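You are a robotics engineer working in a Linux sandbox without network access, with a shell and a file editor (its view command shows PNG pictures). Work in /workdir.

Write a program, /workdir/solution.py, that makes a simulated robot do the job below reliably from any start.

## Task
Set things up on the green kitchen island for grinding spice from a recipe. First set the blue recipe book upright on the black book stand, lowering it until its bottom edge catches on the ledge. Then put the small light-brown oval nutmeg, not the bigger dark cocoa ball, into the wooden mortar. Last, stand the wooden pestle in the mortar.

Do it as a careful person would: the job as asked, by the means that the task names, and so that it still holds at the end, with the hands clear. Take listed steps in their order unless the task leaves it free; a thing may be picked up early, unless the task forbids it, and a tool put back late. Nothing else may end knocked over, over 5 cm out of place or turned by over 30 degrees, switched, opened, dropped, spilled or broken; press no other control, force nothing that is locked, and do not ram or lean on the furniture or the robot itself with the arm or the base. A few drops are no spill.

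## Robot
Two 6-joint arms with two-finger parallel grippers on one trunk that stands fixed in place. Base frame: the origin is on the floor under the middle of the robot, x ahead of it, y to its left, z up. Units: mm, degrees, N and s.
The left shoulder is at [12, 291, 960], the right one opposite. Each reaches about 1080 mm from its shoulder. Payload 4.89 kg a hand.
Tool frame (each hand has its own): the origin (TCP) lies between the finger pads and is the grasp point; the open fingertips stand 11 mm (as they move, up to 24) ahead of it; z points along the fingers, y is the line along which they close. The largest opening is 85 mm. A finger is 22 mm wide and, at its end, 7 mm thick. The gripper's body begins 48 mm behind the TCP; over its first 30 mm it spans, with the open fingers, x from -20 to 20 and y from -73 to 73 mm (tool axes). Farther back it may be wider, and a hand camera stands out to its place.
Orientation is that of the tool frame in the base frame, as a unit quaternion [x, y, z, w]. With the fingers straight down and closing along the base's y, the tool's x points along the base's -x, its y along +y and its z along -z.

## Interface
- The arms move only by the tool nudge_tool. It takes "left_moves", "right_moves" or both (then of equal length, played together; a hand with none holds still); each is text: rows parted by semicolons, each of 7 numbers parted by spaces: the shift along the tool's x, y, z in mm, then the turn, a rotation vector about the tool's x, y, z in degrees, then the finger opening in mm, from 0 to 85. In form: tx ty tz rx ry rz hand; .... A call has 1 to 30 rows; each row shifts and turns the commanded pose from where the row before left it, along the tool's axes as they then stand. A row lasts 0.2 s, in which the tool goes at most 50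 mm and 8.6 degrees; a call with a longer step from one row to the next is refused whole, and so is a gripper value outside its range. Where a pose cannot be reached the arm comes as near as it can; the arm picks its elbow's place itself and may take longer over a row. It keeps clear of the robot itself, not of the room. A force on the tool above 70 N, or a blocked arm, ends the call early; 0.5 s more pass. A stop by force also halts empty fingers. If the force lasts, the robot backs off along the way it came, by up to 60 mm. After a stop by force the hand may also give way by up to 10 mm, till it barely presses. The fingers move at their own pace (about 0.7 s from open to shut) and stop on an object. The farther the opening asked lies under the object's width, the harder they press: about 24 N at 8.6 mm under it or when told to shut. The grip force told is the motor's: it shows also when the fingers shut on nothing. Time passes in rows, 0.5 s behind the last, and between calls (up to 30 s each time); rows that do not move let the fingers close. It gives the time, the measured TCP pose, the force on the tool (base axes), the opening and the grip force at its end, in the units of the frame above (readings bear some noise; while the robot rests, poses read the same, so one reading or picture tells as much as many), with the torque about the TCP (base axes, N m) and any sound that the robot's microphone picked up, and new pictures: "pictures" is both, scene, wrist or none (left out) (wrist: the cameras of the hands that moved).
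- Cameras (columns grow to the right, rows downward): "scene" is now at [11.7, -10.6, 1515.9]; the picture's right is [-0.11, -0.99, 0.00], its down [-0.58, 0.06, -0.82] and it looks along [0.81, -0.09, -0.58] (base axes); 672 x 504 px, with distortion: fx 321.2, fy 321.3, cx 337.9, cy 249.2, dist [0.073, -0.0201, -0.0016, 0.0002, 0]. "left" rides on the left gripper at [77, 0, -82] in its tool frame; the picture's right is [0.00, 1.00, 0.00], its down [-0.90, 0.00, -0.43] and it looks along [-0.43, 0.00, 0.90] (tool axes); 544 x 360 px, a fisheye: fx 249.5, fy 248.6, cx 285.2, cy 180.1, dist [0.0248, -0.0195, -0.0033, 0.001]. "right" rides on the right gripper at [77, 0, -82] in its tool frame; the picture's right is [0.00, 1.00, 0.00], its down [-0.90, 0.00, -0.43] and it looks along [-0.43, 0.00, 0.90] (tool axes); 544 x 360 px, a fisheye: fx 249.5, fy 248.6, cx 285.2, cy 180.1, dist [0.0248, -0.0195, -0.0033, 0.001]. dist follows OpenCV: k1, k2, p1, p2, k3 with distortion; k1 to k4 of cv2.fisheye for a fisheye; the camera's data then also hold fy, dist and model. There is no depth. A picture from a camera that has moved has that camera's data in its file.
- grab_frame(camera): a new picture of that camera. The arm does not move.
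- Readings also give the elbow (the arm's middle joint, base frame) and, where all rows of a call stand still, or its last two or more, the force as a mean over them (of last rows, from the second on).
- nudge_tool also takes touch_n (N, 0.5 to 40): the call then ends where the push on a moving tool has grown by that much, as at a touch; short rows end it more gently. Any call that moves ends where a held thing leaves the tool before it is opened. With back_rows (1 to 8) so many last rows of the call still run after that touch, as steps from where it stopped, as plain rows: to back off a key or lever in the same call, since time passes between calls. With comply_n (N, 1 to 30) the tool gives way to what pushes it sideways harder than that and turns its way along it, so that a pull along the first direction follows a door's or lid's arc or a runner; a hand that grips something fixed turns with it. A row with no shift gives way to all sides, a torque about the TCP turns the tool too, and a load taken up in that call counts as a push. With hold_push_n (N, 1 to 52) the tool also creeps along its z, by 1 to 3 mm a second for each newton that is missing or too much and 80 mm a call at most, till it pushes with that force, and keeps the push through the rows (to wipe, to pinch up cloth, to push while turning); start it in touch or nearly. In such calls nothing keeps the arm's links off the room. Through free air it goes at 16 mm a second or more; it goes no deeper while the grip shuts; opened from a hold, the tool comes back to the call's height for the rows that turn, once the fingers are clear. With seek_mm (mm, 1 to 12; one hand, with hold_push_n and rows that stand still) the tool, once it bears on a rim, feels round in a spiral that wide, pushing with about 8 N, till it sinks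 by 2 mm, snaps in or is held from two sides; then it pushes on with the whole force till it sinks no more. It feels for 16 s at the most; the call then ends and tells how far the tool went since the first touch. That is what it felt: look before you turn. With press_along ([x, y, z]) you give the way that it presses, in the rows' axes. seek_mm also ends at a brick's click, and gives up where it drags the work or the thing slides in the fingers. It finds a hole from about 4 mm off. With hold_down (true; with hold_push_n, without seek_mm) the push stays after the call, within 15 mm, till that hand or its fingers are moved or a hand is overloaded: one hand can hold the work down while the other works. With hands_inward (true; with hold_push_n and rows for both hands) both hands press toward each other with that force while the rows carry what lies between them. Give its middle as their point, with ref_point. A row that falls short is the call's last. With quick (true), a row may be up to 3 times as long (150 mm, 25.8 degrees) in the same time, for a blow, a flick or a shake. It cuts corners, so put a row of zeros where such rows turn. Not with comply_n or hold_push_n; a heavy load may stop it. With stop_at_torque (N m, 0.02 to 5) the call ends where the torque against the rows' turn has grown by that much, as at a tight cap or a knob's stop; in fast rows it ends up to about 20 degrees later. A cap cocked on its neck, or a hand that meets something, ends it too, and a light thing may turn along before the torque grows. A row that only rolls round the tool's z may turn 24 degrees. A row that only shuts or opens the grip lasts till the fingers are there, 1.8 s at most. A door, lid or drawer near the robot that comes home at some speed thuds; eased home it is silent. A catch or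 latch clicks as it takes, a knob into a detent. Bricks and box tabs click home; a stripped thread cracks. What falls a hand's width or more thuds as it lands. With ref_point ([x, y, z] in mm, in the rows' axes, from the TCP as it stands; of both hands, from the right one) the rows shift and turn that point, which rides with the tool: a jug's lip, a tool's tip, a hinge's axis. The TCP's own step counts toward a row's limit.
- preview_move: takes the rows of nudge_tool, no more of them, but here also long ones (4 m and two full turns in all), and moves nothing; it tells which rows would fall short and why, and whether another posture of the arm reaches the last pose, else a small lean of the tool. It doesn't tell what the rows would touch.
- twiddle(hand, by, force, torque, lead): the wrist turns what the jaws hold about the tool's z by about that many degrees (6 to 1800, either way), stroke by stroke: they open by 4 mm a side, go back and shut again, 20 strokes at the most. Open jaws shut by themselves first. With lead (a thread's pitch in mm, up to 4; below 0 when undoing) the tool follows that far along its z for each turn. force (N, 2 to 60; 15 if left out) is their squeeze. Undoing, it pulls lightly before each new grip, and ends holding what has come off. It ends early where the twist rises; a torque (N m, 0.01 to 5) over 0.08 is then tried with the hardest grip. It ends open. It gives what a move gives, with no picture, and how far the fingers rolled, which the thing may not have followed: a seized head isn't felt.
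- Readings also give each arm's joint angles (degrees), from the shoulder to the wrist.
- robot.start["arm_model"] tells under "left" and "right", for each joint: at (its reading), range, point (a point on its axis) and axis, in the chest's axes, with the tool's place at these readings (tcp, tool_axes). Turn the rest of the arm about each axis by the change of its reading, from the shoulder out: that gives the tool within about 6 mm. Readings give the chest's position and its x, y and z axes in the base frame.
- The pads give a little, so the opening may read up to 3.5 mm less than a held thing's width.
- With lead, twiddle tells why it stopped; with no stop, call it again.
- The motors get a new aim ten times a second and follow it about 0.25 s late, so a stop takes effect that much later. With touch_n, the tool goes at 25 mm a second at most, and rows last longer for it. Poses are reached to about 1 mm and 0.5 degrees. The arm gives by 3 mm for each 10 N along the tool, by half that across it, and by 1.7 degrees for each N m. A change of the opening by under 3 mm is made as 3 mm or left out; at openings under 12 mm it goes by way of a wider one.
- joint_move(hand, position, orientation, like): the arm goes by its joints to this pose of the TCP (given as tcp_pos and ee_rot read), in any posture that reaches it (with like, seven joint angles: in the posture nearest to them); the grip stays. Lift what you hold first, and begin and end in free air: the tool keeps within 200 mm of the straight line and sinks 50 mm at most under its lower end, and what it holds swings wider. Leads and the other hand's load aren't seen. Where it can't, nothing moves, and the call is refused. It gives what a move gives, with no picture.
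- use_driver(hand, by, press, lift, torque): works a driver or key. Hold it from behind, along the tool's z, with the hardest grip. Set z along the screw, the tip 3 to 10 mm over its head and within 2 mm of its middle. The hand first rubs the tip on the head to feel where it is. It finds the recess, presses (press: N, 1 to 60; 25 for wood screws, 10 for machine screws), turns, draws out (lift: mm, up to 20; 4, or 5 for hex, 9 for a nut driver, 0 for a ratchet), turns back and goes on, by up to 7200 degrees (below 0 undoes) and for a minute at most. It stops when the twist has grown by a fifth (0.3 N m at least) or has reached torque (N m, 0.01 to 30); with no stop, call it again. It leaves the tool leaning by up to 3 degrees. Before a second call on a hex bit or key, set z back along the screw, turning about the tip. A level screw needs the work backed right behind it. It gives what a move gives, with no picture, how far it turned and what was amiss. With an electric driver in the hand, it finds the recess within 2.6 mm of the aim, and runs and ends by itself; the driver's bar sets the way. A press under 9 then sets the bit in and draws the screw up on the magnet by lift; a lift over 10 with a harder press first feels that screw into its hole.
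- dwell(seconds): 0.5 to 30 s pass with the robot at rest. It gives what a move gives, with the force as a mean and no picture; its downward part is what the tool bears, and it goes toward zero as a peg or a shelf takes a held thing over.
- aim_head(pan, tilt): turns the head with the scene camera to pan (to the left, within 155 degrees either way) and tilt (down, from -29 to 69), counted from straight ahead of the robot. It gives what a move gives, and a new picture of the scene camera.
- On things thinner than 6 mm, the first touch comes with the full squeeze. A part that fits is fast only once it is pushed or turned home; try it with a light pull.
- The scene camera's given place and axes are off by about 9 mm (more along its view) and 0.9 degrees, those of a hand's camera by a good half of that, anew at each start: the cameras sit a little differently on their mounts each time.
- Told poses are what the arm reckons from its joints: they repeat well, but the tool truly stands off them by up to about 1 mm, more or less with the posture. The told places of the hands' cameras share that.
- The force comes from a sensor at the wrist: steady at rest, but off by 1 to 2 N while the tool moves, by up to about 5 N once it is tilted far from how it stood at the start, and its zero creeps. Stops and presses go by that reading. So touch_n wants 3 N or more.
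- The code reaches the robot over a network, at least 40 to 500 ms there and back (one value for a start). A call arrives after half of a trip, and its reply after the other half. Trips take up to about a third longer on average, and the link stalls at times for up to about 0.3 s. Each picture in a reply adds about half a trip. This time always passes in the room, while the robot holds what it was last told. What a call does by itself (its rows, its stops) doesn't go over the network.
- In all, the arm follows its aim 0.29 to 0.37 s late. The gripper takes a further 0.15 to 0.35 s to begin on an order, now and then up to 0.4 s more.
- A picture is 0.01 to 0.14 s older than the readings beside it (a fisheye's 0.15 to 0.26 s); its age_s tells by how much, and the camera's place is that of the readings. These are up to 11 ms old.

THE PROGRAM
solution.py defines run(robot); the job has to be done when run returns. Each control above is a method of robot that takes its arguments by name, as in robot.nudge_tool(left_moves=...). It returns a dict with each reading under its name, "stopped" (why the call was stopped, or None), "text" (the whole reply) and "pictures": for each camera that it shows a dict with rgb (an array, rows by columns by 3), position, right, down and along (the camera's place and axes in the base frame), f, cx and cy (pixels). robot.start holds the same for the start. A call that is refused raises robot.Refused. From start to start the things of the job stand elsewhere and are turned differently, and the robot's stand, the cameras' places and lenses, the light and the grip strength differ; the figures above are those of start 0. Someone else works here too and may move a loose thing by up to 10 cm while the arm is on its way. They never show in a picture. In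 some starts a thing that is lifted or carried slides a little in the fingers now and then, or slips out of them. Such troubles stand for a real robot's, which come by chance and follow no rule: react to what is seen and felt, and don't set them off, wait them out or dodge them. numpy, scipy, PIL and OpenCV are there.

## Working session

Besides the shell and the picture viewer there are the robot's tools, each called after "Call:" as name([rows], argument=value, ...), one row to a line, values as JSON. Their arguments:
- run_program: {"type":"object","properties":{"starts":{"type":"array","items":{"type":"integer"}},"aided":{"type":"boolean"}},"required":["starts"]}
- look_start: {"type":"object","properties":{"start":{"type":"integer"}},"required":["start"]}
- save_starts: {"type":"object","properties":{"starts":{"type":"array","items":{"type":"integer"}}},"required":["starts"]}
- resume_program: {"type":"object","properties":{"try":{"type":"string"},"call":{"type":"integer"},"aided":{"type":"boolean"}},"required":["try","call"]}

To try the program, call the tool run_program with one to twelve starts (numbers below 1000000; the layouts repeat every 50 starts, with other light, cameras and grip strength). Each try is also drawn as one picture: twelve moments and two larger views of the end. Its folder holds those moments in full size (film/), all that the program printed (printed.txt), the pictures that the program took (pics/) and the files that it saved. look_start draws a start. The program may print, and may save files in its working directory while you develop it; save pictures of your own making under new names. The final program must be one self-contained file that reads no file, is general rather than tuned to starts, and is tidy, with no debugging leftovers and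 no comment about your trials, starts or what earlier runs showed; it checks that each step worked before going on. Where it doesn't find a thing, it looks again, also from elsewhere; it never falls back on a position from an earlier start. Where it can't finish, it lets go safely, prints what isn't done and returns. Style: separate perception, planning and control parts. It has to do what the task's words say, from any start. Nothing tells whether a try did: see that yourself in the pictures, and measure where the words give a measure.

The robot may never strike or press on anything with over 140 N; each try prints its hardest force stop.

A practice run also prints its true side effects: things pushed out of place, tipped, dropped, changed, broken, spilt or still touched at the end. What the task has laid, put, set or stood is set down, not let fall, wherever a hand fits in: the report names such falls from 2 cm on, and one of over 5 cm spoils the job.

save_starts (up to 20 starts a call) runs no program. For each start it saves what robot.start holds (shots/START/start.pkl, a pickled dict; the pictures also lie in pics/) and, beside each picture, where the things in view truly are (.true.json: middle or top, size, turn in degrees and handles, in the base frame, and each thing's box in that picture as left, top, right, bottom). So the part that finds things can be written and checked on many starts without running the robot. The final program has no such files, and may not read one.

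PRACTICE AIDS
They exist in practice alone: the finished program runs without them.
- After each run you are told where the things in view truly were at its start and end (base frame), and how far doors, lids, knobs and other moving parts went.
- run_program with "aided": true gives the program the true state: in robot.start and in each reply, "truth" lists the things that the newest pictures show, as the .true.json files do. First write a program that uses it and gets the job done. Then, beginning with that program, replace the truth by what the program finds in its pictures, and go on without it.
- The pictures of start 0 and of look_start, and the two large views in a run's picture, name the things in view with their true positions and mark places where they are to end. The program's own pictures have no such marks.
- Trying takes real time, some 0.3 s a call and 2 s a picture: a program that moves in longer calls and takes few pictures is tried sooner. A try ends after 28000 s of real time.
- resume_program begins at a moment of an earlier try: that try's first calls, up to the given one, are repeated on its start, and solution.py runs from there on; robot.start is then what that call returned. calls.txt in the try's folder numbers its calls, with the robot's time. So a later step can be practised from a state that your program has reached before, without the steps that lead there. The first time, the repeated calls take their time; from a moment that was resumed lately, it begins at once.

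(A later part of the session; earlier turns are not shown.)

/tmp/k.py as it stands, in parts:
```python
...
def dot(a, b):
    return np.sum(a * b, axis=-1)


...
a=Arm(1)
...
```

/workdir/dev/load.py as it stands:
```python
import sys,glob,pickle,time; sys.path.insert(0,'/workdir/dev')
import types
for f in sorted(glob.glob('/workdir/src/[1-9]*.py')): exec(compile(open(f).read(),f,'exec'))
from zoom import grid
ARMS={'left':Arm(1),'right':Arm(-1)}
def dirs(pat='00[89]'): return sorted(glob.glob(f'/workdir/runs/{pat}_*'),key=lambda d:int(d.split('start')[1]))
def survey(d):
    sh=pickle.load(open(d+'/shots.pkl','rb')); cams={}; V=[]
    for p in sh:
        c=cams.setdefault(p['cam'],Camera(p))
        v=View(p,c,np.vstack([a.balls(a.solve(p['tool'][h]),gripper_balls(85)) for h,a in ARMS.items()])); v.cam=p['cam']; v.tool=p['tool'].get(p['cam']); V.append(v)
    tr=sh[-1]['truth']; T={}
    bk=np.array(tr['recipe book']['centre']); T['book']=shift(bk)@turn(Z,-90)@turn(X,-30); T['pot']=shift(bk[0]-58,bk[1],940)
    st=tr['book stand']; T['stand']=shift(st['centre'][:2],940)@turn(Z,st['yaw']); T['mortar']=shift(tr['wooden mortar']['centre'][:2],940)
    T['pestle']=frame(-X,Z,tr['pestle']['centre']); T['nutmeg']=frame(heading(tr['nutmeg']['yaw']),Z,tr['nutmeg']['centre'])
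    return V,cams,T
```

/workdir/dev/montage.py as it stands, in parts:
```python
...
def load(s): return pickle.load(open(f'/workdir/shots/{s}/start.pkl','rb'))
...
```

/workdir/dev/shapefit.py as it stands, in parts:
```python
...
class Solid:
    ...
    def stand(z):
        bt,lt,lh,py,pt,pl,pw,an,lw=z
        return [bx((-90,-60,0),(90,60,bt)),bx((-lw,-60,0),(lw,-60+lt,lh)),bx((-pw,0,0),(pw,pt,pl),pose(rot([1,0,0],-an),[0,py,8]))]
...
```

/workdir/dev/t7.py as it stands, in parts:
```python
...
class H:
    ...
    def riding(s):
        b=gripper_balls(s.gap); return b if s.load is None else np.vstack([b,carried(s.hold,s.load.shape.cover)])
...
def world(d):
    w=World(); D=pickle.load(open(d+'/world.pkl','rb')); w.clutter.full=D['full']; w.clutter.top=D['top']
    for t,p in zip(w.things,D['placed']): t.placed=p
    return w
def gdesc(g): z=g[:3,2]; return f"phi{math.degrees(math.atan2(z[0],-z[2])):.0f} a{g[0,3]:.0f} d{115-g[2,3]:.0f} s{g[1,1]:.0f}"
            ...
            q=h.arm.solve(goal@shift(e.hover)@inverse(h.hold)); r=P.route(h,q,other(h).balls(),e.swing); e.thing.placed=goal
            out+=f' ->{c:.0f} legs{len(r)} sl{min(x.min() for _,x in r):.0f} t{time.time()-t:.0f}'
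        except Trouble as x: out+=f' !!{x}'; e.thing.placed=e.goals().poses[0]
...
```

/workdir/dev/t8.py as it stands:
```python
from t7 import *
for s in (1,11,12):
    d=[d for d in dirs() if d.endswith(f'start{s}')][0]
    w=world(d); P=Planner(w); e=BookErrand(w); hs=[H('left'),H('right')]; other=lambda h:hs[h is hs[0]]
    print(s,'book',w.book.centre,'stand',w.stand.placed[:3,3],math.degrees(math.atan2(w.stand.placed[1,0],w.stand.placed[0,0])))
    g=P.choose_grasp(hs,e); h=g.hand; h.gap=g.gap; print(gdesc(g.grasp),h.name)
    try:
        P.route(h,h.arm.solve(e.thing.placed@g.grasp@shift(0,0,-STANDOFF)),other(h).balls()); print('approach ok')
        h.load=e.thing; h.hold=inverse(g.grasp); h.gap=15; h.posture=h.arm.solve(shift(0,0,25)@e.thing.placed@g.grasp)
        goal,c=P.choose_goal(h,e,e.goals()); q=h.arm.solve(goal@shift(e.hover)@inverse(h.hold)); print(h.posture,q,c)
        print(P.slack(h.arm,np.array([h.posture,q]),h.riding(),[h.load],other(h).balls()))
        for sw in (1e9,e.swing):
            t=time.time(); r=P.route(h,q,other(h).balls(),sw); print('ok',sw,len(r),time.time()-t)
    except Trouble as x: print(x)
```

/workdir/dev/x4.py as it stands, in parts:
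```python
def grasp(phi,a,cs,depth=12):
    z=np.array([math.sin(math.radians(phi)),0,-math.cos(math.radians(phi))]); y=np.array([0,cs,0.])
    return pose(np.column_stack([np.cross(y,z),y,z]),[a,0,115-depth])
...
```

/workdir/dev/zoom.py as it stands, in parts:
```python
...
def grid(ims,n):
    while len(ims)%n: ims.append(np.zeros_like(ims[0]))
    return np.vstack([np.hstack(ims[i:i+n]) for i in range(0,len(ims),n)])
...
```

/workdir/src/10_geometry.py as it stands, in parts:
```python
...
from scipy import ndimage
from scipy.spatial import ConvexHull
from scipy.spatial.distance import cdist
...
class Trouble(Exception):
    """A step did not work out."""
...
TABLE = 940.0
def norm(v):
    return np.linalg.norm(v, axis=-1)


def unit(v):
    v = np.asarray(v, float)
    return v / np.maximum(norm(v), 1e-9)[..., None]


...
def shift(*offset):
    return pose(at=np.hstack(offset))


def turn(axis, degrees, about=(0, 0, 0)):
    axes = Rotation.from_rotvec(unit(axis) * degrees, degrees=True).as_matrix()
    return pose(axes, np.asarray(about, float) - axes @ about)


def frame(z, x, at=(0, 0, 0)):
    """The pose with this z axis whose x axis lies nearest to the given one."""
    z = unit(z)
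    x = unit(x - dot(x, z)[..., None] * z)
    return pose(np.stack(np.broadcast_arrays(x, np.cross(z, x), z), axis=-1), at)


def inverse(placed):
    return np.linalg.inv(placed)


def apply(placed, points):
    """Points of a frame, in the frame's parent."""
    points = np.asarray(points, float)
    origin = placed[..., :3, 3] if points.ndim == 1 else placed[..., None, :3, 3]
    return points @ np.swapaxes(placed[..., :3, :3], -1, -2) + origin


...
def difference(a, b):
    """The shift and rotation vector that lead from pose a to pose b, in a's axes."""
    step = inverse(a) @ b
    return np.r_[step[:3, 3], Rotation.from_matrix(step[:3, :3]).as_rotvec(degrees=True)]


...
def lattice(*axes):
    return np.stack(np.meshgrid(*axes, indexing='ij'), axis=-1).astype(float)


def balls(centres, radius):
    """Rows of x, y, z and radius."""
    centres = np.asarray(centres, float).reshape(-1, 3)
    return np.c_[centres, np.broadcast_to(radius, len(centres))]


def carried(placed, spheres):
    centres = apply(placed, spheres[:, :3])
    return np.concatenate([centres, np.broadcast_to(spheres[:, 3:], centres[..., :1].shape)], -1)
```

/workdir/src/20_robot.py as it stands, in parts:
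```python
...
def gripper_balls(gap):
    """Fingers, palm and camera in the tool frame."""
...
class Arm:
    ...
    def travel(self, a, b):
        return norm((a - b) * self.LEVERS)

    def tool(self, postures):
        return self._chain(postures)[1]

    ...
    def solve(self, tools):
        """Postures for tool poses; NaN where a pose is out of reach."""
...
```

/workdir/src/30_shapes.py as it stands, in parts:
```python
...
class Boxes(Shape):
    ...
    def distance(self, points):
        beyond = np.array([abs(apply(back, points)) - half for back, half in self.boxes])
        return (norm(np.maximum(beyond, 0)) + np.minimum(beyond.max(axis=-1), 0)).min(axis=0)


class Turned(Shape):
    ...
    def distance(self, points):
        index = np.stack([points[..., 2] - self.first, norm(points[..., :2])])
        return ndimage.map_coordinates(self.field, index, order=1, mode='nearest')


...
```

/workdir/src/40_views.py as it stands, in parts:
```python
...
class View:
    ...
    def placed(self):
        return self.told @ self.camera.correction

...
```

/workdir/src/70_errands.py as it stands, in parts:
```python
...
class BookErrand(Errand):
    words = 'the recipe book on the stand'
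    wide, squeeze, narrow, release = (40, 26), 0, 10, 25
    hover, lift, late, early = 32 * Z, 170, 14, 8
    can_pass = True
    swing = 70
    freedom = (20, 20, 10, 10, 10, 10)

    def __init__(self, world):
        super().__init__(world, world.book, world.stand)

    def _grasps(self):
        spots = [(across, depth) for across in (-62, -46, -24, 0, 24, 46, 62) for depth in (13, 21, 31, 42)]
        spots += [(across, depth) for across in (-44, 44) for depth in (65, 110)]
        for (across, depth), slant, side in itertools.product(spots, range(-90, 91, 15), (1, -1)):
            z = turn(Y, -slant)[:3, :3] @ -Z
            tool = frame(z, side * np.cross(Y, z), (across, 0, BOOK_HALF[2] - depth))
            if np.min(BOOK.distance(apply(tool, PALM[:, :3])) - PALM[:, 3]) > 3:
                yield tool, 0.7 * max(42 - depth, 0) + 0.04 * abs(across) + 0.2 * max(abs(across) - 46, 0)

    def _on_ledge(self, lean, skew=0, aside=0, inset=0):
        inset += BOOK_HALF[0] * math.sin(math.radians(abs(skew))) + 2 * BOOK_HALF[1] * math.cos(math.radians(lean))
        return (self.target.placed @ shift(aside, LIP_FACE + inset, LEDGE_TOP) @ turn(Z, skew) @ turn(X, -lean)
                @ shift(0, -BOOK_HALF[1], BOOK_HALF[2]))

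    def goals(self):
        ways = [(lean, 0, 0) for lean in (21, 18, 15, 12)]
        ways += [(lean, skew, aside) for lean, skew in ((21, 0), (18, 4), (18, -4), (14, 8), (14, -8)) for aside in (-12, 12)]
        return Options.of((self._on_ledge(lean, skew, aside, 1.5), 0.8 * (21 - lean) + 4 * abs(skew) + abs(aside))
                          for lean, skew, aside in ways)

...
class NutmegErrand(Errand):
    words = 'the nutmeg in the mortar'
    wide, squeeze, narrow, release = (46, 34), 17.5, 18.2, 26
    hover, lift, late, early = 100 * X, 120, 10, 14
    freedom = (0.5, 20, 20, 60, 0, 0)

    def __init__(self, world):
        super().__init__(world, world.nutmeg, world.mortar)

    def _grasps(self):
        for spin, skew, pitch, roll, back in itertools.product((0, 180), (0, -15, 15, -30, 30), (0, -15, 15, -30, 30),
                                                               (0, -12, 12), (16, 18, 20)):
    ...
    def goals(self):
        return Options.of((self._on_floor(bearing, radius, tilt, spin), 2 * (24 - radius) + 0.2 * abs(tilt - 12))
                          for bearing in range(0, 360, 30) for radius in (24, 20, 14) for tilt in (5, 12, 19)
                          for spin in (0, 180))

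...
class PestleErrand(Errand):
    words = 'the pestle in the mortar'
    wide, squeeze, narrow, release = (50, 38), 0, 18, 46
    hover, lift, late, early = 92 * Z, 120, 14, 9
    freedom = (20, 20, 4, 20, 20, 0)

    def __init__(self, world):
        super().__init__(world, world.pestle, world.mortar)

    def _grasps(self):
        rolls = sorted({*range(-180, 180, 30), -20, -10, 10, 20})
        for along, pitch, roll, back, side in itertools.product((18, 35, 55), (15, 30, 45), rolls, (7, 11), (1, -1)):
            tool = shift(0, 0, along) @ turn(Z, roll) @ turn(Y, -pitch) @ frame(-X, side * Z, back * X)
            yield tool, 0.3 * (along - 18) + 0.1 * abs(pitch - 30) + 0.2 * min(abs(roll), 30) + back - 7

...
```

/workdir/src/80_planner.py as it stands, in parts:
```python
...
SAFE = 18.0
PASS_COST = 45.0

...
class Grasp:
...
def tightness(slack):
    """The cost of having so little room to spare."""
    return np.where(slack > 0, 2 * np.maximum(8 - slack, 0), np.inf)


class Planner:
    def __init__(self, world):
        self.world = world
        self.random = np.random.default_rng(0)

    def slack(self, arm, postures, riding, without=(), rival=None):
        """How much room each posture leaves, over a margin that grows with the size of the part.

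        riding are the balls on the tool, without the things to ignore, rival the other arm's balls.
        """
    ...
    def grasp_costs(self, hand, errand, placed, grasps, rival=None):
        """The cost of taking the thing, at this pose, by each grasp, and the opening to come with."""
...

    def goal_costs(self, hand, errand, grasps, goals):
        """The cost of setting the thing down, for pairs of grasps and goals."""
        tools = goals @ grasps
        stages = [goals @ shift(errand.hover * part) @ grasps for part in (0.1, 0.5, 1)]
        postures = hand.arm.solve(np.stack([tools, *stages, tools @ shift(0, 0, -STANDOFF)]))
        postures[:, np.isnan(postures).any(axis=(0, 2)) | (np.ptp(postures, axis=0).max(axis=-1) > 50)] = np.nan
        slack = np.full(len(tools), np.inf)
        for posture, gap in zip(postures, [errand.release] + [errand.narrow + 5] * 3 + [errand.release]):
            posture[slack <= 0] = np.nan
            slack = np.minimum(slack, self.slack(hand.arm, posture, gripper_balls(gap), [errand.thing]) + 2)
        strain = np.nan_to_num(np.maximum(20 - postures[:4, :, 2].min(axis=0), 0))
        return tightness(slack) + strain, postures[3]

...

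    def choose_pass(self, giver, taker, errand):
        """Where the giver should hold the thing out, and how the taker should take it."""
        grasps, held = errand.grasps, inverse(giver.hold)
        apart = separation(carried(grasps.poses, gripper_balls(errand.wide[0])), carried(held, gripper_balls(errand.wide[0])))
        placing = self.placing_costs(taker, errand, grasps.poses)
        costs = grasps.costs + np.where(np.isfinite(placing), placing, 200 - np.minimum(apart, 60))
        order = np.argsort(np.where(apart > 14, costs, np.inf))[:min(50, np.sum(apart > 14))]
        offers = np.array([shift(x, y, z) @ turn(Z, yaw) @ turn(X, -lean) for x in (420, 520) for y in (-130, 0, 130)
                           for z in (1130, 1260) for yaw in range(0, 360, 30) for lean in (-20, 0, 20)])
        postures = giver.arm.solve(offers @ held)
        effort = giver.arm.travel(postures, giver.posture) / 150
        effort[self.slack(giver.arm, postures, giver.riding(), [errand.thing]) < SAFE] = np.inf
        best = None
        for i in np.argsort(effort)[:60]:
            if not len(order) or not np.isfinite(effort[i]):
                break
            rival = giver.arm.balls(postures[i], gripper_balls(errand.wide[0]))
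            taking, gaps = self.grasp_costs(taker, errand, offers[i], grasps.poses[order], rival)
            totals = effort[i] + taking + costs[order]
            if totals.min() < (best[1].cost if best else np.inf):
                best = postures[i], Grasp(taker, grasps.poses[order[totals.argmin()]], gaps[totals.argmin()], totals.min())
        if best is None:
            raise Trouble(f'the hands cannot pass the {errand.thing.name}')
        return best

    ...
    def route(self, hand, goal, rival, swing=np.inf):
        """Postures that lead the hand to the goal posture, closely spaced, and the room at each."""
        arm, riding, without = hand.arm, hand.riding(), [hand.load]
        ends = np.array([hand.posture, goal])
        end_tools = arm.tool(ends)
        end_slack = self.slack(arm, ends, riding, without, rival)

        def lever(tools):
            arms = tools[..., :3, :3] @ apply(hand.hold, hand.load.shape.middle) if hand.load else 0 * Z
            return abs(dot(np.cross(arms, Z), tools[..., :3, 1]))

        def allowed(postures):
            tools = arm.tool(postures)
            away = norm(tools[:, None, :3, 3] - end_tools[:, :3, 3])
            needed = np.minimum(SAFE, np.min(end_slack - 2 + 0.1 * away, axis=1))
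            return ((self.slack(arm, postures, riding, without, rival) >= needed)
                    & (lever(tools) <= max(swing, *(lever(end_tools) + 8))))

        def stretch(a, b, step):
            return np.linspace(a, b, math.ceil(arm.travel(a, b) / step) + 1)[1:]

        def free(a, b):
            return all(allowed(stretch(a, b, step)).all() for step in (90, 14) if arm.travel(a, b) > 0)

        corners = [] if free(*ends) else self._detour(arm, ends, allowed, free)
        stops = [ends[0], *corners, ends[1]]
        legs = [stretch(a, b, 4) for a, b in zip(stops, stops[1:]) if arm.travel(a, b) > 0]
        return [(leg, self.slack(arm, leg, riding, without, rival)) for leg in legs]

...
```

View /workdir/view/a.png

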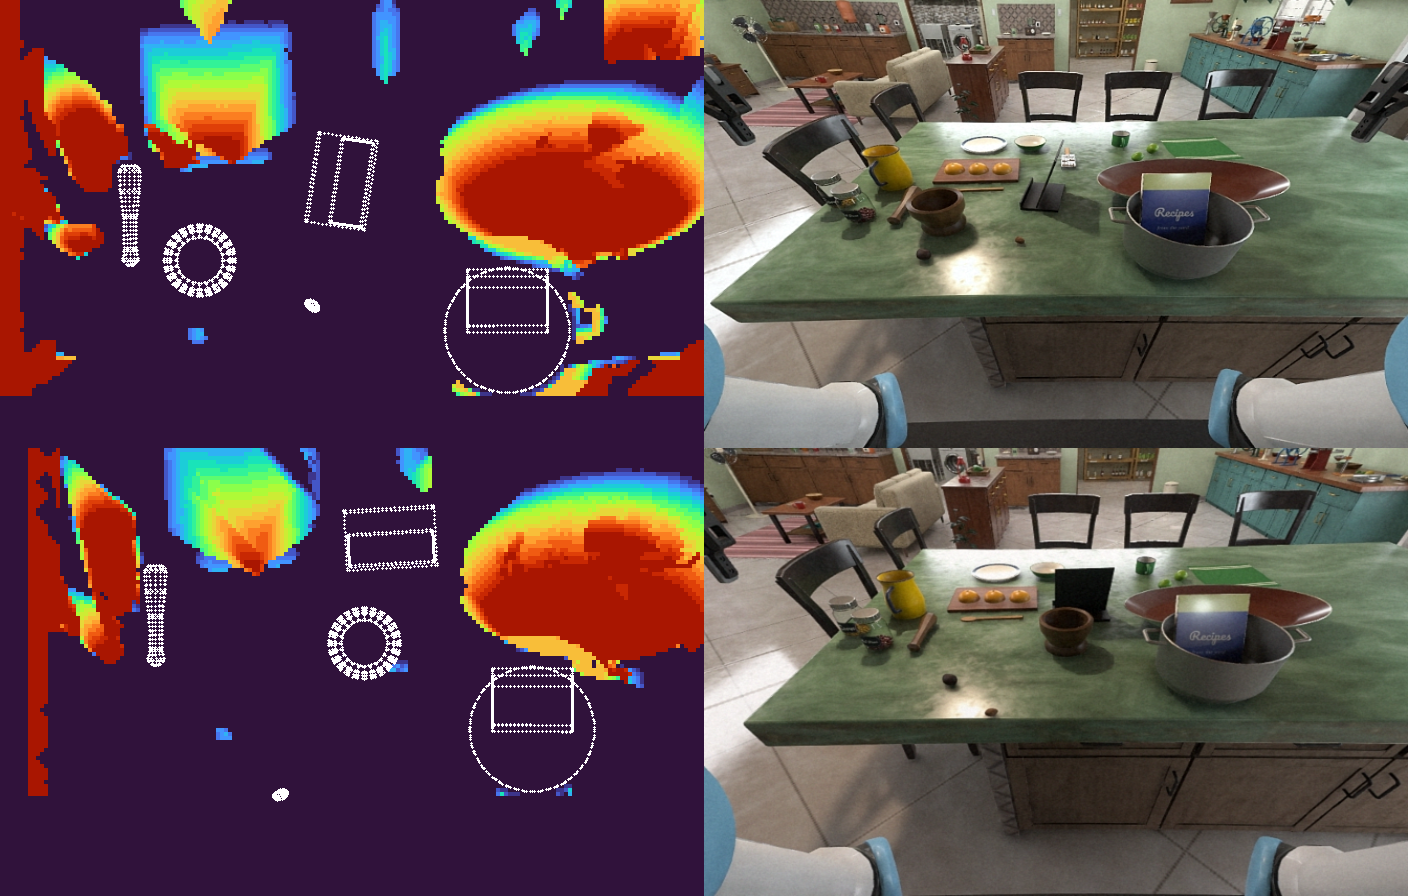

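```bash
cd /workdir; python - <<'EOF'
s=open('src/80_planner.py').read()
i=s.index("        corners = [] if free(*ends)")
s=s[:i]+'''        stops = list(ends) if free(*ends) else self._detour(arm, ends, allowed, free)
        legs = [stretch(a, b, 4) for a, b in zip(stops, stops[1:]) if arm.travel(a, b) > 0]
        return [(leg, self.slack(arm, leg, riding, without, rival)) for leg in legs]

    def _scatter(self, arm, ends, count, boldness):
        """Random postures over and between the two ends."""
        first, last = arm.tool(ends)
        share = np.clip(self.random.uniform(-0.4, 1.4, (count, 1)), 0, 1)
        tools = arm.tool(ends[0] + share * (ends[1] - ends[0]))
        tools[::2, :3, :3] = first[:3, :3] @ Rotation.from_rotvec(share[::2] * difference(first, last)[3:], True).as_matrix()
        size = boldness * self.random.uniform(0.1, 1.2, (count, 1))
        tools[:, :3, 3] += size * self.random.normal((-70, 0, 140), (70, 70, 70), (count, 3))
        tools[:, :3, :3] @= Rotation.from_rotvec(size ** 2 * self.random.normal(0, 8, (count, 3)), True).as_matrix()
        postures = arm.solve(tools)
        return postures[~np.isnan(postures[:, 0])]

    def _detour(self, arm, ends, allowed, free):
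        """The corners of a free way between the ends, found on a roadmap of random postures."""
        nodes, joined = ends, cache(lambda i, j: free(nodes[i], nodes[j]))
        for boldness in (1, 1, 1.5, 2):
            fresh = self._scatter(arm, ends, 700, boldness)
            nodes = np.vstack([nodes, fresh[allowed(fresh)][:250]])
            costs = arm.travel(nodes[:, None], nodes) ** 1.5
            for _ in range(400):
                lengths, previous = dijkstra(costs, indices=1, return_predecessors=True)
                if np.isinf(lengths[0]):
                    break
                way = [0]
                while way[-1] != 1:
                    way.append(previous[way[-1]])
                blocked = [pair for pair in zip(way, way[1:]) if not joined(*sorted(pair))]
                if not blocked:
                    corners = [0]
                    while corners[-1] != 1:
                        corners.append(next(i for i in way[::-1] if joined(*sorted((corners[-1], i)))))
                    return list(nodes[corners])
                for i, j in blocked:
                    costs[i, j] = costs[j, i] = 0
        raise Trouble('there is no free way for the arm')
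'''
open('src/80_planner.py','w').write(s)
s=open('src/10_geometry.py').read()
s=s.replace("from scipy.spatial import ConvexHull","from scipy.sparse.csgraph import dijkstra\nfrom scipy.spatial import ConvexHull")
open('src/10_geometry.py','w').write(s)
EOF
python dev/t8.py
cat > dev/t10.py <<'EOF'
from t7 import *
d=[d for d in dirs() if d.endswith('start15')][0]; w=world(d); P=Planner(w); e=PestleErrand(w); h=H('left')
w.nutmeg.placed=NutmegErrand(w).goals().poses[0]
print(w.pestle.placed, w.mortar.centre)
c,g=P.grasp_costs(h,e,w.pestle.placed,e.grasps.poses); print(np.isfinite(c).sum())
T=w.pestle.placed@e.grasps.poses; q=h.arm.solve(T); ok=~np.isnan(q[:,0]); print(ok.sum())
for gap in (50,38,18):
  sl=P.slack(h.arm,q,gripper_balls(gap),[w.pestle]); i=sl.argmax(); print(gap,np.sort(sl)[-5:]); S=h.arm.balls(q[i],gripper_balls(gap))
  print(' clutter',(w.clutter.distance(S[:,:3])-S[:,3]).min(),'mortar',(w.mortar.distance(S[:,:3],200)-S[:,3]).min(),'table',(S[:,2]-S[:,3]-TABLE).min())
EOF
python dev/t10.py
```

```text
1 book [ 638.5 -341.6 1048.6] stand [849.4  -0.4 939.9] -155.41469797329196
phi-45 a0 d21 s-1 right
approach ok
[ -18.3   34.2   47.    39.5   55.6 -109.4] [ 13.3  35.3  58.8 138.   71.4   2.5] 9.59156163595875
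[11.  21.4]
ok 1000000000.0 4 0.5137317180633545
ok 70 4 1.9357004165649414
11 book [ 687.1 -291.4 1047.6] stand [850.5  49.8 939.5] 167.33752323524106
phi-60 a46 d13 s1 right
approach ok
[-20.   42.   37.8  29.9  43.3  64.8] [  30.    35.9   66.9  160.1  118.3 -142.5] 11.913308555885973
[10.7 22.5]
ok 1000000000.0 4 9.645812273025513
there is no free way for the arm
12 book [ 688.4 -340.8 1046.5] stand [902.4  -7.  941.5] -175.88206349672797
phi-60 a46 d31 s1 right
approach ok
[-23.8  42.8  38.6  29.   46.2  61.1] [  20.8   36.3   67.6  164.3   98.6 -161.4] 18.209882724033207
[ 9.5 20.3]
ok 1000000000.0 5 1.4119350910186768
ok 70 6 7.942126750946045
[[ -0.   -0.   -1.  761.7]
 [ -0.    1.   -0.  464. ]
 [  1.   -0.   -0.  960.5]
 [  0.    0.    0.    1. ]] [671.1 324.3 992.5]
0
425
50 [-1. -1. -1. -1. -1.]
 clutter -2.867911073269793 mortar -8.513430285317568 table -35.0
38 [-1. -1. -1. -1. -1.]
 clutter -3.1181688599330624 mortar -5.689011424095419 table -35.0
18 [-1. -1. -1. -1. -1.]
 clutter -13.861259095890173 mortar 6.408073183156418 table -35.0
```

```bash
cd /workdir; cat >> dev/t10.py <<'EOF'
for gap in (50,38,32):
  S=h.arm.balls(q[ok],gripper_balls(gap)); r=S[...,3]
  cl=(w.clutter.distance(S[...,:3])-1.15*r); mo=(w.mortar.distance(S[...,:3],200)-1.15*r); ta=(S[...,2]-r-TABLE).min(1)
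  tot=np.where(ta>1,np.minimum(cl.min(1),mo.min(1)),-99)
  for i in np.argsort(-tot)[:3]: print(gap,tot[i].round(1),'cl',cl[i].min().round(1),S[i,cl[i].argmin()],'mo',mo[i].min().round(1),S[i,mo[i].argmin()],T[ok][i][:3,2])
sh=pickle.load(open(d+'/shots.pkl','rb')); cv2.imwrite('/workdir/view/a.png',grid([p['rgb'][:,:,::-1] for p in sh[9:13]],2))
EOF
python dev/t10.py | tail -9
```

```text
50 -99.0 cl -17.8 [ 489.4  574.6 1127.    46. ] mo 0.5 [ 698.1  401.6 1030.     9. ] [ 0.5  0.  -0.9]
50 -99.0 cl -17.8 [ 489.4  574.6 1127.    46. ] mo 0.5 [ 698.1  401.6 1030.     9. ] [ 0.5  0.  -0.9]
50 -99.0 cl -19.3 [ 716.1  525.  1039.6    9. ] mo 8.9 [ 717.7  401.8 1039.6    9. ] [ 0.3  0.  -1. ]
38 -99.0 cl -17.8 [ 489.4  574.6 1127.    46. ] mo 2.0 [ 699.8  402.6 1027.1    9. ] [ 0.5  0.  -0.9]
38 -99.0 cl -17.8 [ 489.4  574.6 1127.    46. ] mo 2.0 [ 699.8  402.6 1027.1    9. ] [ 0.5  0.  -0.9]
38 -99.0 cl -18.1 [ 717.   524.  1036.4    9. ] mo 10.4 [ 718.6  402.8 1036.4    9. ] [ 0.3  0.  -1. ]
32 -99.0 cl -17.8 [ 489.4  574.6 1127.    46. ] mo 2.8 [ 700.6  403.2 1025.8    9. ] [ 0.5  0.  -0.9]
32 -99.0 cl -17.8 [ 489.4  574.6 1127.    46. ] mo 2.8 [ 700.6  403.2 1025.8    9. ] [ 0.5  0.  -0.9]
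32 -99.0 cl -17.4 [ 717.4  523.4 1034.9    9. ] mo 11.1 [ 719.   403.4 1034.9    9. ] [ 0.3  0.  -1. ]
```

View /workdir/view/a.png

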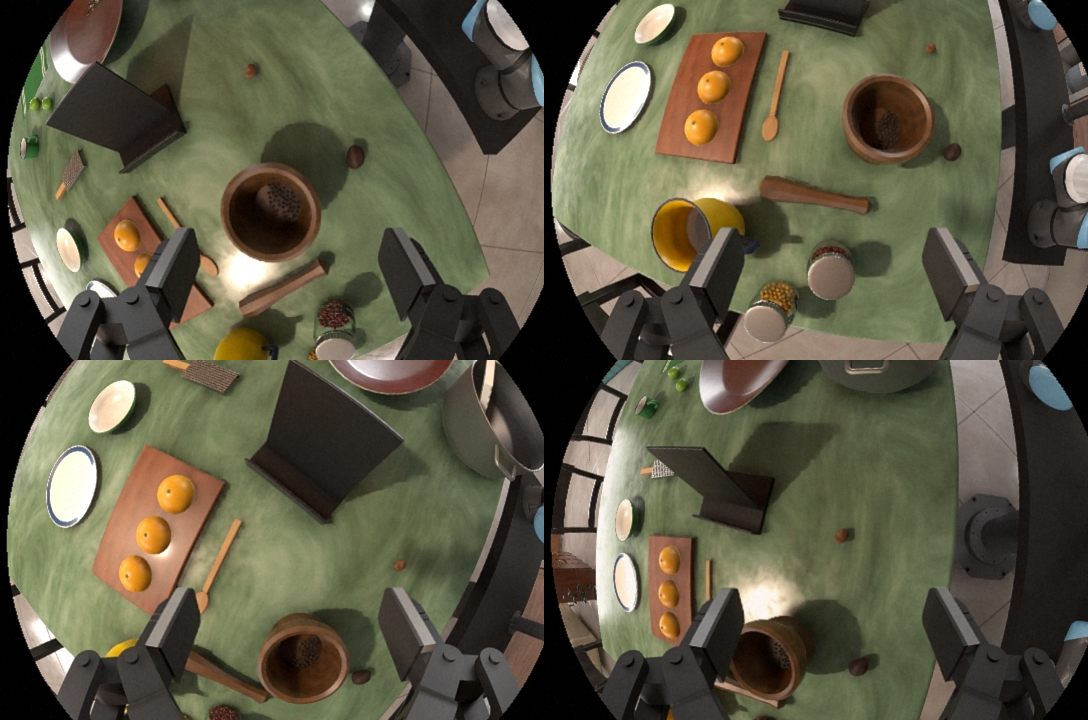

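```bash
cd /workdir; python - <<'EOF'
s=open('src/80_planner.py').read()
old=s[s.index("    def goal_costs("):s.index("    def choose_pass(")]
new='''    def goal_costs(self, hand, errand, grasps, goals, starts=None):
        """The cost of setting the thing down, for pairs of grasps and goals, coming from the start postures."""
        tools = goals @ grasps
        stages = [goals @ shift(errand.hover * part) @ grasps for part in (0.1, 0.5, 1)]
        postures = hand.arm.solve(np.stack([tools, *stages, tools @ shift(0, 0, -errand.retreat)]))
        postures[:, np.isnan(postures).any(axis=(0, 2)) | (np.ptp(postures, axis=0).max(axis=-1) > 50)] = np.nan
        slack = np.full(len(tools), np.inf)
        for posture, gap in zip(postures, [errand.release] + [errand.narrow + 5] * 3 + [errand.release]):
            posture[slack <= 0] = np.nan
            slack = np.minimum(slack, self.slack(hand.arm, posture, gripper_balls(gap), [errand.thing]) + 2)
        strain = np.maximum(20 - postures[:4, :, 2].min(axis=0), 0)
        return tightness(slack) + np.nan_to_num(strain + (0 if starts is None else effort(hand.arm, starts, postures[3])))

    def placing_costs(self, hand, errand, grasps, starts=None):
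        """The least cost of setting the thing down from each grasp."""
        goals = errand.goals()
        best = np.full(len(grasps), np.inf)
        for goal, cost in zip(goals.poses, goals.costs):
            left = best > cost + 15
            if left.any():
                costs = self.goal_costs(hand, errand, grasps[left], goal, None if starts is None else starts[left])
                best[left] = np.minimum(best[left], cost + costs)
        return best

    def choose_grasp(self, hands, errand):
        """The best way to pick the thing up, with a view to setting it down."""
        grasps, best = errand.grasps, None
        for hand in hands:
            costs, gaps = self.grasp_costs(hand, errand, errand.thing.placed, grasps.poses)
            homeward = 60 * unit((hand.arm.base - errand.thing.centre) * [1, 1, 0])
            tools = errand.thing.placed @ grasps.poses
            lifted = hand.arm.solve(shift(errand.lift * Z + homeward) @ tools)
            costs += grasps.costs + 40 * np.isnan(lifted[:, 0])
            order = [i for i in np.argsort(costs)[:150 if errand.can_pass else 25] if np.isfinite(costs[i])]
            if order:
                placing = self.placing_costs(hand, errand, grasps.poses[order], hand.arm.solve(tools[order]))
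                totals = costs[order] + (np.minimum(placing, PASS_COST) if errand.can_pass else placing)
                if totals.min() < (best.cost if best else np.inf):
                    i = order[totals.argmin()]
                    best = Grasp(hand, grasps.poses[i], gaps[i], totals.min())
        if best is None:
            raise Trouble(f'no hand can take the {errand.thing.name} where it lies')
        return best

    def choose_goal(self, hand, errand, goals):
        """The best pose to set the held thing down in, and its cost."""
        costs = goals.costs + self.goal_costs(hand, errand, inverse(hand.hold), goals.poses, hand.posture)
        return goals.poses[costs.argmin()], costs.min()

'''
s=s.replace(old,new)
s=s.replace('''class Planner:
''','''def effort(arm, starts, ends):
    """The cost of going from posture to posture, high where the tool would have to turn the long way round."""
    first, middle, last = (arm.tool(postures)[..., :3, :3] for postures in (starts, (starts + ends) / 2, ends))
    one, two, direct = (np.degrees(np.arccos(np.clip((np.sum(a * b, axis=(-2, -1)) - 1) / 2, -1, 1)))
                        for a, b in ((first, middle), (middle, last), (first, last)))
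    return arm.travel(starts, ends) / 200 + 0.5 * np.maximum(one + two - direct - 30, 0)


class Planner:
''')
s=s.replace("effort = giver.arm.travel(postures, giver.posture) / 150\n        effort[self","reaching = effort(giver.arm, giver.posture, postures)\n        reaching[self").replace("np.argsort(effort)","np.argsort(reaching)").replace("np.isfinite(effort[i])","np.isfinite(reaching[i])").replace("totals = effort[i]","totals = reaching[i]")
s=s.replace("PASS_COST = 45.0","PASS_COST = 50.0")
open('src/80_planner.py','w').write(s)
s=open('src/70_errands.py').read()
s=s.replace("hover, lift, late, early = 32 * Z, 170, 14, 8","hover, lift, retreat, late, early = 32 * Z, 170, 60, 14, 8")
s=s.replace("hover, lift, late, early = 100 * X, 120, 10, 14","hover, lift, retreat, late, early = 100 * X, 120, 100, 10, 14")
s=s.replace("hover, lift, late, early = 92 * Z, 120, 14, 9","hover, lift, retreat, late, early = 92 * Z, 120, 70, 14, 9")
s=s.replace("itertools.product((18, 35, 55), (15, 30, 45), rolls, (7, 11), (1, -1))","itertools.product((3, 18, 35, 55), (0, 15, 30, 45), rolls, (7, 11), (1, -1))")
s=s.replace("0.3 * (along - 18) + 0.1 * abs(pitch - 30)","0.3 * abs(along - 15) + 0.1 * abs(pitch - 30)")
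s=s.replace("0.7 * max(42 - depth, 0)","np.interp(depth, (13, 21, 31, 42), (36, 18, 7, 0))")
open('src/70_errands.py','w').write(s)
s=open('dev/t7.py').read()
s=s.replace("sl{min(x.min() for _,x in r):.0f}","sl{min([x.min() for _,x in r]+[99]):.0f}")
open('dev/t7.py','w').write(s)
EOF
cat > dev/t10.py <<'EOF'
from t7 import *
d=[d for d in dirs() if d.endswith('start16')][0]; w=world(d); P=Planner(w); e=BookErrand(w); print(w.stand.placed)
G=e.goals()
for n in ('right','left'):
  h=H(n)
  for i,g in enumerate(G.poses):
    T=g@e.grasps.poses; q=h.arm.solve(T); q2=h.arm.solve(g@shift(e.hover)@e.grasps.poses); ok=~np.isnan(q[:,0]); ok2=ok&~np.isnan(q2[:,0])
    c=P.goal_costs(h,e,e.grasps.poses,g)
    print(n,i,G.costs[i].round(),ok.sum(),ok2.sum(),np.isfinite(c).sum(),[(gdesc(e.grasps.poses[k]),q[k,2].round().item(),P.slack(h.arm,q[k:k+1],gripper_balls(25),[w.book])[0].round().item()) for k in np.argsort(-np.nan_to_num(q[:,2]))[:3] if ok[k]])
EOF
python dev/t10.py;  (python dev/t7.py "range(0,12)" > /tmp/a.txt & python dev/t7.py "range(12,25)" > /tmp/b.txt; wait; cat /tmp/a.txt /tmp/b.txt)
```

```text
[[  -0.1   -1.    -0.  1011.8]
 [   1.    -0.1    0.   -57.1]
 [  -0.    -0.     1.   940.1]
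 [   0.     0.     0.     1. ]]
right 0 0.0 0 0 0 []
right 1 2.0 0 0 0 []
right 2 5.0 0 0 0 []
right 3 7.0 0 0 0 []
right 4 12.0 0 0 0 []
right 5 12.0 0 0 0 []
right 6 30.0 0 0 0 []
right 7 30.0 0 0 0 []
right 8 30.0 0 0 0 []
right 9 30.0 0 0 0 []
right 10 50.0 0 0 0 []
right 11 50.0 0 0 0 []
right 12 50.0 0 0 0 []
right 13 50.0 0 0 0 []
left 0 0.0 0 0 0 []
left 1 2.0 0 0 0 []
left 2 5.0 0 0 0 []
left 3 7.0 0 0 0 []
left 4 12.0 0 0 0 []
left 5 12.0 0 0 0 []
left 6 30.0 0 0 0 []
left 7 30.0 0 0 0 []
left 8 30.0 0 0 0 []
left 9 30.0 0 0 0 []
left 10 50.0 0 0 0 []
left 11 50.0 0 0 0 []
left 12 50.0 0 0 0 []
left 13 50.0 0 0 0 []
 0 | r 37 g26 phi-60 a46 d31 s1 ->13 legs4 sl12 t4 | l 17 g46  ->11 legs2 sl20 t3 | l 15 g50  ->3 legs3 sl16 t1
 1 | r 36 g40 phi-30 a0 d31 s-1 ->10 legs4 sl12 t7 | l 15 g46  ->11 legs2 sl26 t4 | l 15 g50  ->3 legs3 sl6 t1
 2 | r 34 g26 phi30 a24 d31 s-1 ->9 legs4 sl12 t8 | l 15 g46  ->13 legs2 sl25 t2 | l 14 g50  ->3 legs3 sl7 t1
 3 | r 35 g26 phi-30 a0 d31 s-1 !!there is no free way for the arm | l 15 g46  ->12 legs3 sl18 t2 | l 17 g50  ->3 legs3 sl7 t1
 4 | r 77 g26 phi-60 a46 d31 s1 pass 19 phi45 a-62 d42 s1 ->15 legs3 sl19 t6 | l 14 g46  ->11 legs3 sl19 t3 | l 19 g50  ->3 legs3 sl7 t1
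 5 | r 30 g26 phi-30 a0 d31 s-1 ->11 legs5 sl12 t2 | l 15 g46  ->12 legs2 sl19 t3 | l 15 g50  ->3 legs4 sl7 t1
 6 | r 52 g40 phi45 a62 d21 s-1 ->7 legs4 sl10 t2 | l 15 g46  ->12 legs2 sl22 t2 | l 16 g50  ->3 legs2 sl7 t1
 7 | l 47 g26 phi60 a-62 d31 s1 ->11 legs3 sl12 t1 | l 14 g46  ->12 legs3 sl18 t3 | l 35 g38  ->3 legs2 sl1 t1
 8 | l 57 g26 phi60 a-46 d13 s1 ->9 legs3 sl10 t3 | l 16 g46  ->12 legs2 sl19 t2 | l 17 g50  ->3 legs2 sl6 t1
 9 | r 81 g26 phi-60 a46 d31 s1 pass 17 phi0 a-24 d31 s1 ->8 legs2 sl17 t5 | l 14 g46  ->11 legs2 sl26 t2 | l 27 g50  ->3 legs4 sl8 t1
10 | r 29 g26 phi15 a-24 d31 s-1 ->7 legs4 sl11 t1 | l 15 g46  ->11 legs2 sl26 t3 | l 17 g50  ->3 legs2 sl6 t1
11 | r 56 g40 phi-60 a46 d21 s-1 ->19 legs6 sl12 t2 | l 16 g46  ->12 legs3 sl19 t4 | l 35 g38  ->3 legs3 sl6 t1
12 | r 81 g26 phi-60 a46 d31 s1 ->110 legs7 sl11 t12 | l 16 g46  ->13 legs2 sl25 t2 | l 24 g50  ->3 legs3 sl4 t1
13 | r 40 g26 phi-45 a0 d21 s-1 ->9 legs3 sl12 t2 | l 15 g46  ->12 legs3 sl19 t2 | l 14 g50  ->3 legs2 sl7 t1
14 | r 28 g26 phi-15 a0 d31 s-1 ->7 legs4 sl12 t2 | l 15 g46  ->13 legs2 sl19 t2 | l 14 g50  ->3 legs2 sl8 t1
15 | r 29 g26 phi-15 a0 d31 s-1 ->9 legs4 sl11 t3 | l 15 g46  ->11 legs2 sl26 t3 | l 35 g50  ->19 legs3 sl4 t1
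16 | r 80 g26 phi-60 a46 d31 s1 pass 147 phi75 a-44 d110 s1 pass 144 phi-60 a46 d42 s1 pass 145 phi75 a-44 d110 s1 ->inf legs0 sl99 t9 | r 17 g46  ->12 legs2 sl25 t1 | l 14 g50  ->3 legs3 sl8 t1
17 | l 47 g26 phi60 a-62 d31 s1 ->10 legs4 sl11 t3 | l 14 g46  ->11 legs2 sl20 t2 | l 18 g50  ->3 legs3 sl0 t1
18 | r 23 g40 phi0 a0 d31 s1 ->7 legs4 sl12 t1 | l 14 g46  ->12 legs3 sl19 t2 | l 15 g50  ->3 legs2 sl5 t1
19 | r 27 g26 phi-30 a0 d31 s-1 !!there is no free way for the arm | l 15 g46  ->12 legs2 sl22 t2 | l 15 g50  ->3 legs2 sl17 t1
20 | r 40 g26 phi-45 a0 d21 s-1 ->12 legs5 sl11 t1 | l 14 g46  ->12 legs2 sl18 t2 | l 25 g50  ->3 legs3 sl-3 t1
21 | r 35 g26 phi-30 a0 d31 s-1 !!there is no free way for the arm | l 15 g46  ->12 legs2 sl25 t2 | l 15 g50  ->3 legs4 sl6 t1
23 | r 29 g40 phi-30 a0 d31 s-1 ->11 legs3 sl11 t1 | l 14 g46  ->11 legs2 sl19 t3 | l 17 g50  ->3 legs2 sl7 t1
24 | r 44 g26 phi60 a-46 d31 s-1 ->13 legs3 sl11 t2 | l 16 g46  ->12 legs2 sl20 t2 | l 14 g50  ->3 legs3 sl9 t1
```

```bash
cd /workdir; cat > dev/t10.py <<'EOF'
from t7 import *
d=[d for d in dirs() if d.endswith('start16')][0]; w=world(d); P=Planner(w); e=BookErrand(w)
import pickle
m=pickle.load(open('/workdir/shots/16/start.pkl','rb'))['arm_model']['right']; print([j['range'] for j in m['joints']] if 'joints' in m else m)
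def short(arm,tools):
    z=tools[...,:3,2]; wrist=tools[...,:3,3]-242*z-arm.base
    bearing=np.arctan2(wrist[...,1],wrist[...,0])+arm.side*np.arcsin(134/norm(wrist[...,:2])); ahead=X*np.cos(bearing)[...,None]+Y*np.sin(bearing)[...,None]
    yaw=np.degrees(np.arccos(np.clip(-arm.side*dot(z,np.cross(Z,ahead)),-1,1)))
    slope=np.arctan2(-dot(z,ahead),-z[...,2]); out=ahead*np.cos(slope)[...,None]-Z*np.sin(slope)[...,None]
    return np.hypot(dot(wrist-100*out,ahead),(wrist-100*out)[...,2])-817,yaw
G=[(a,dp,sl,frame(turn(Y,-sl)[:3,:3]@-Z,np.cross(Y,turn(Y,-sl)[:3,:3]@-Z),(a,0,115-dp))) for a in (-68,-62,-46,46,62,68) for dp in (13,21,31,42,65,110) for sl in range(-105,106,5)]
G=[g for g in G if np.min(BOOK.distance(apply(g[3],PALM[:,:3]))-PALM[:,3])>3]; GP=np.array([g[3] for g in G])
pts=np.vstack([s.samples[:,0] for s in BOOK.solids]+[lattice(np.linspace(-80,80,17),[8],np.linspace(60,115,28)).reshape(-1,3)])
for n in ('right','left'):
 h=H(n); R=[]
 for lean,skew,aside in itertools.product((12,15,18,19.5,21,23,24.5),(-9,-6,-3,0,3,6,9),(-30,-15,0,15,30)):
    g=e._on_ledge(lean,skew,aside,1.0); cl=w.stand.distance(apply(g,pts[pts[:,2]>-90]),50).min()
    if cl<0: continue
    sh,yaw=short(h.arm,g@GP); sh=np.where((yaw>8)&(yaw<172),sh,99)
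    for k in np.argsort(sh)[:30]:
        S=carried(g@GP[k],gripper_balls(22)); fc=(w.stand.distance(S[:,:3],50)-S[:,3]).min()
        if fc>0: R.append((round(sh[k],1),lean,skew,aside,G[k][:3],round(yaw[k]),round(cl,1),round(fc,1))); break
 for r in sorted(R)[:14]: print(n,*r)
EOF
python dev/t10.py; sed -i 's/for s in (1,11,12)/for s in eval(sys.argv[1])/' dev/t8.py; python dev/t8.py 3,19,21
```

```text
{'at': [25.1, 0.19, 0.0, 49.54, 49.67, 90.0, 25.09], 'range': [[-170.0, 170.0], [-95.0, 112.0], [0.0, 0.0], [2.0, 164.0], [-66.0, 273.0], [-170.0, 170.0], [-175.0, 175.0]], 'point': [[60.0, -420.0, 0.0], [1.5, -295.0, 0.0], [1.5, -295.0, 0.0], [58.3, -413.1, 425.0], [329.2, -286.2, 678.4], [275.3, -171.2, 678.4], [365.8, -128.8, 578.3]], 'axis': [[0.0, 0.0, 1.0], [-0.4241, 0.9056, 0.0], [0.0, 0.0, 0.0], [-0.4241, 0.9056, 0.0], [0.4241, -0.9056, 0.0], [-0.9056, -0.4241, 0.001], [-0.0009, -0.0004, -1.0]], 'slides': [False, False, False, False, False, False, False], 'tcp': [365.7, -128.9, 436.2], 'tool_axes': [[-1.0, 0.0, 0.0009], [0.0, 1.0, -0.0004], [-0.0009, -0.0004, -1.0]]}
right -4.5 15 -9 -15 (-68, 13, 80) 10 8.0 3.7
right -4.2 15 -9 -30 (-68, 21, 80) 10 13.9 4.3
right -3.0 15 -9 0 (-68, 13, 75) 15 2.8 1.3
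right -1.9 15 -9 15 (-68, 13, 75) 16 2.8 1.3
right -0.3 15 -9 30 (-68, 13, 75) 16 2.8 1.3
right 1.4 18 -6 0 (-68, 13, 70) 20 9.4 0.3
right 1.5 18 -6 -15 (-68, 13, 70) 19 10.1 1.5
right 1.8 18 -6 15 (-68, 13, 70) 20 9.4 0.3
right 2.1 18 -6 -30 (-68, 21, 70) 19 11.6 1.3
right 2.7 18 -6 30 (-68, 13, 70) 20 9.4 0.3
right 7.4 12 -9 -15 (-68, 65, 80) 10 9.1 3.1
right 7.7 12 -9 -30 (-68, 65, 80) 10 16.1 9.2
right 9.1 12 -9 0 (-68, 13, 80) 10 4.0 5.7
right 10.5 12 -9 15 (-68, 13, 80) 11 4.0 5.7
left -9.3 15 9 30 (68, 65, -65) 32 13.9 1.3
left -9.2 18 6 30 (68, 13, -65) 31 11.6 1.5
left -4.4 18 6 15 (68, 13, -65) 31 10.1 1.3
left -3.6 15 9 15 (68, 13, -70) 28 8.0 5.7
left -3.1 19.5 3 30 (68, 13, -65) 29 13.2 2.9
left 0.6 18 6 0 (68, 13, -65) 32 9.4 1.3
left 1.0 12 9 30 (68, 110, -65) 31 16.1 5.5
left 1.5 19.5 3 15 (68, 13, -65) 30 12.6 0.9
left 1.6 15 9 0 (68, 13, -70) 29 2.8 3.3
left 3.5 21 0 30 (68, 13, -65) 27 14.5 4.3
left 3.7 15 6 30 (68, 31, -70) 25 17.2 9.5
left 3.7 18 3 30 (68, 13, -70) 24 18.2 8.2
left 5.8 18 6 -15 (68, 13, -65) 33 9.4 1.3
left 6.7 12 9 15 (68, 65, -70) 27 9.1 0.8
3 book [ 638.8 -340.2 1048.7] stand [724.1 -17.6 939.7] -100.09750510394102
phi-30 a0 d31 s-1 right
approach ok
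[ -14.    35.1   43.1   43.2   67.4 -103.5] [ 11.4  34.9  44.8  80.8  57.9 -65. ] 9.095785902404636
[10.5 20.3]
there is no free way for the arm
19 book [ 588.2 -389.7 1046.5] stand [808.7 -89.5 940.5] -104.64406818486229
phi-30 a0 d31 s-1 right
approach ok
[ -19.2   27.5   55.1   45.7   70.4 -107.9] [  5.   46.1  25.   71.1  57.9 -67.1] 9.663516402685346
[10.1 20.3]
there is no free way for the arm
21 book [ 638.5 -339.6 1047.5] stand [773.1 -33.2 940.8] -112.05141907378686
phi-30 a0 d31 s-1 right
approach ok
[ -14.    34.9   43.7   43.7   67.3 -103.3] [  9.7  37.5  42.   86.9  58.7 -52.9] 9.158847926743453
[10.3 20.3]
there is no free way for the arm
```

```bash
cd /workdir; cat > dev/t10.py <<'EOF'
from t7 import *
d=[d for d in dirs() if d.endswith('start3')][0]
w=world(d); P=Planner(w); e=BookErrand(w); hs=[H('left'),H('right')]; other=lambda h:hs[h is hs[0]]
g=P.choose_grasp(hs,e); h=g.hand
h.load=e.thing; h.hold=inverse(g.grasp); h.gap=15; h.posture=h.arm.solve(shift(0,0,25)@e.thing.placed@g.grasp)
goal,c=P.choose_goal(h,e,e.goals()); q=h.arm.solve(goal@shift(e.hover)@inverse(h.hold))
T=h.arm.tool(h.posture); print(P.slack(h.arm,h.arm.solve(np.array([shift(-.3*k,0,k)@T for k in range(0,200,15)])),h.riding(),[h.load],other(h).balls()))
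T=h.arm.tool(q); print(P.slack(h.arm,h.arm.solve(np.array([shift(-.3*k,0,k)@T for k in range(0,200,15)])),h.riding(),[h.load],other(h).balls()))
def det(arm,ends,allowed,free):
    n=P._scatter(arm,ends,700,1); print(len(n)); n=n[allowed(n)]; print(len(n))
    for E in ends: print(sum(free(E,x) for x in n), np.sort(arm.travel(E,n))[::20].round())
    S=arm.balls(ends[0],h.riding())
    for t in w.things: print(t.name,(t.distance(S[:,:3],130)-1.15*S[:,3]).min())
    print((w.clutter.distance(S[:,:3])-1.15*S[:,3]).min())
    return list(ends)
P._detour=det; P.route(h,q,other(h).balls(),70)
EOF
python dev/t10.py
```

```text
[10.5 20.7 26.6 33.1 38.4 38.6 37.7 37.  35.4 36.1 -inf -inf -inf -inf]
[20.3 31.7 44.9 46.  46.  46.  46.  46.  46.  46.  -inf -inf -inf -inf]
540
246
49 [  7.  70. 188. 284. 318. 343. 363. 373. 385. 401. 419. 460. 555.]
163 [ 17.  54.  79. 103. 135. 158. 203. 256. 320. 379. 400. 453. 574.]
mortar 56.400000000000006
book stand 56.400000000000006
pot 10.526422950886584
recipe book -13.110756863895183
pestle 56.400000000000006
nutmeg 56.400000000000006
54.08478522344099
```

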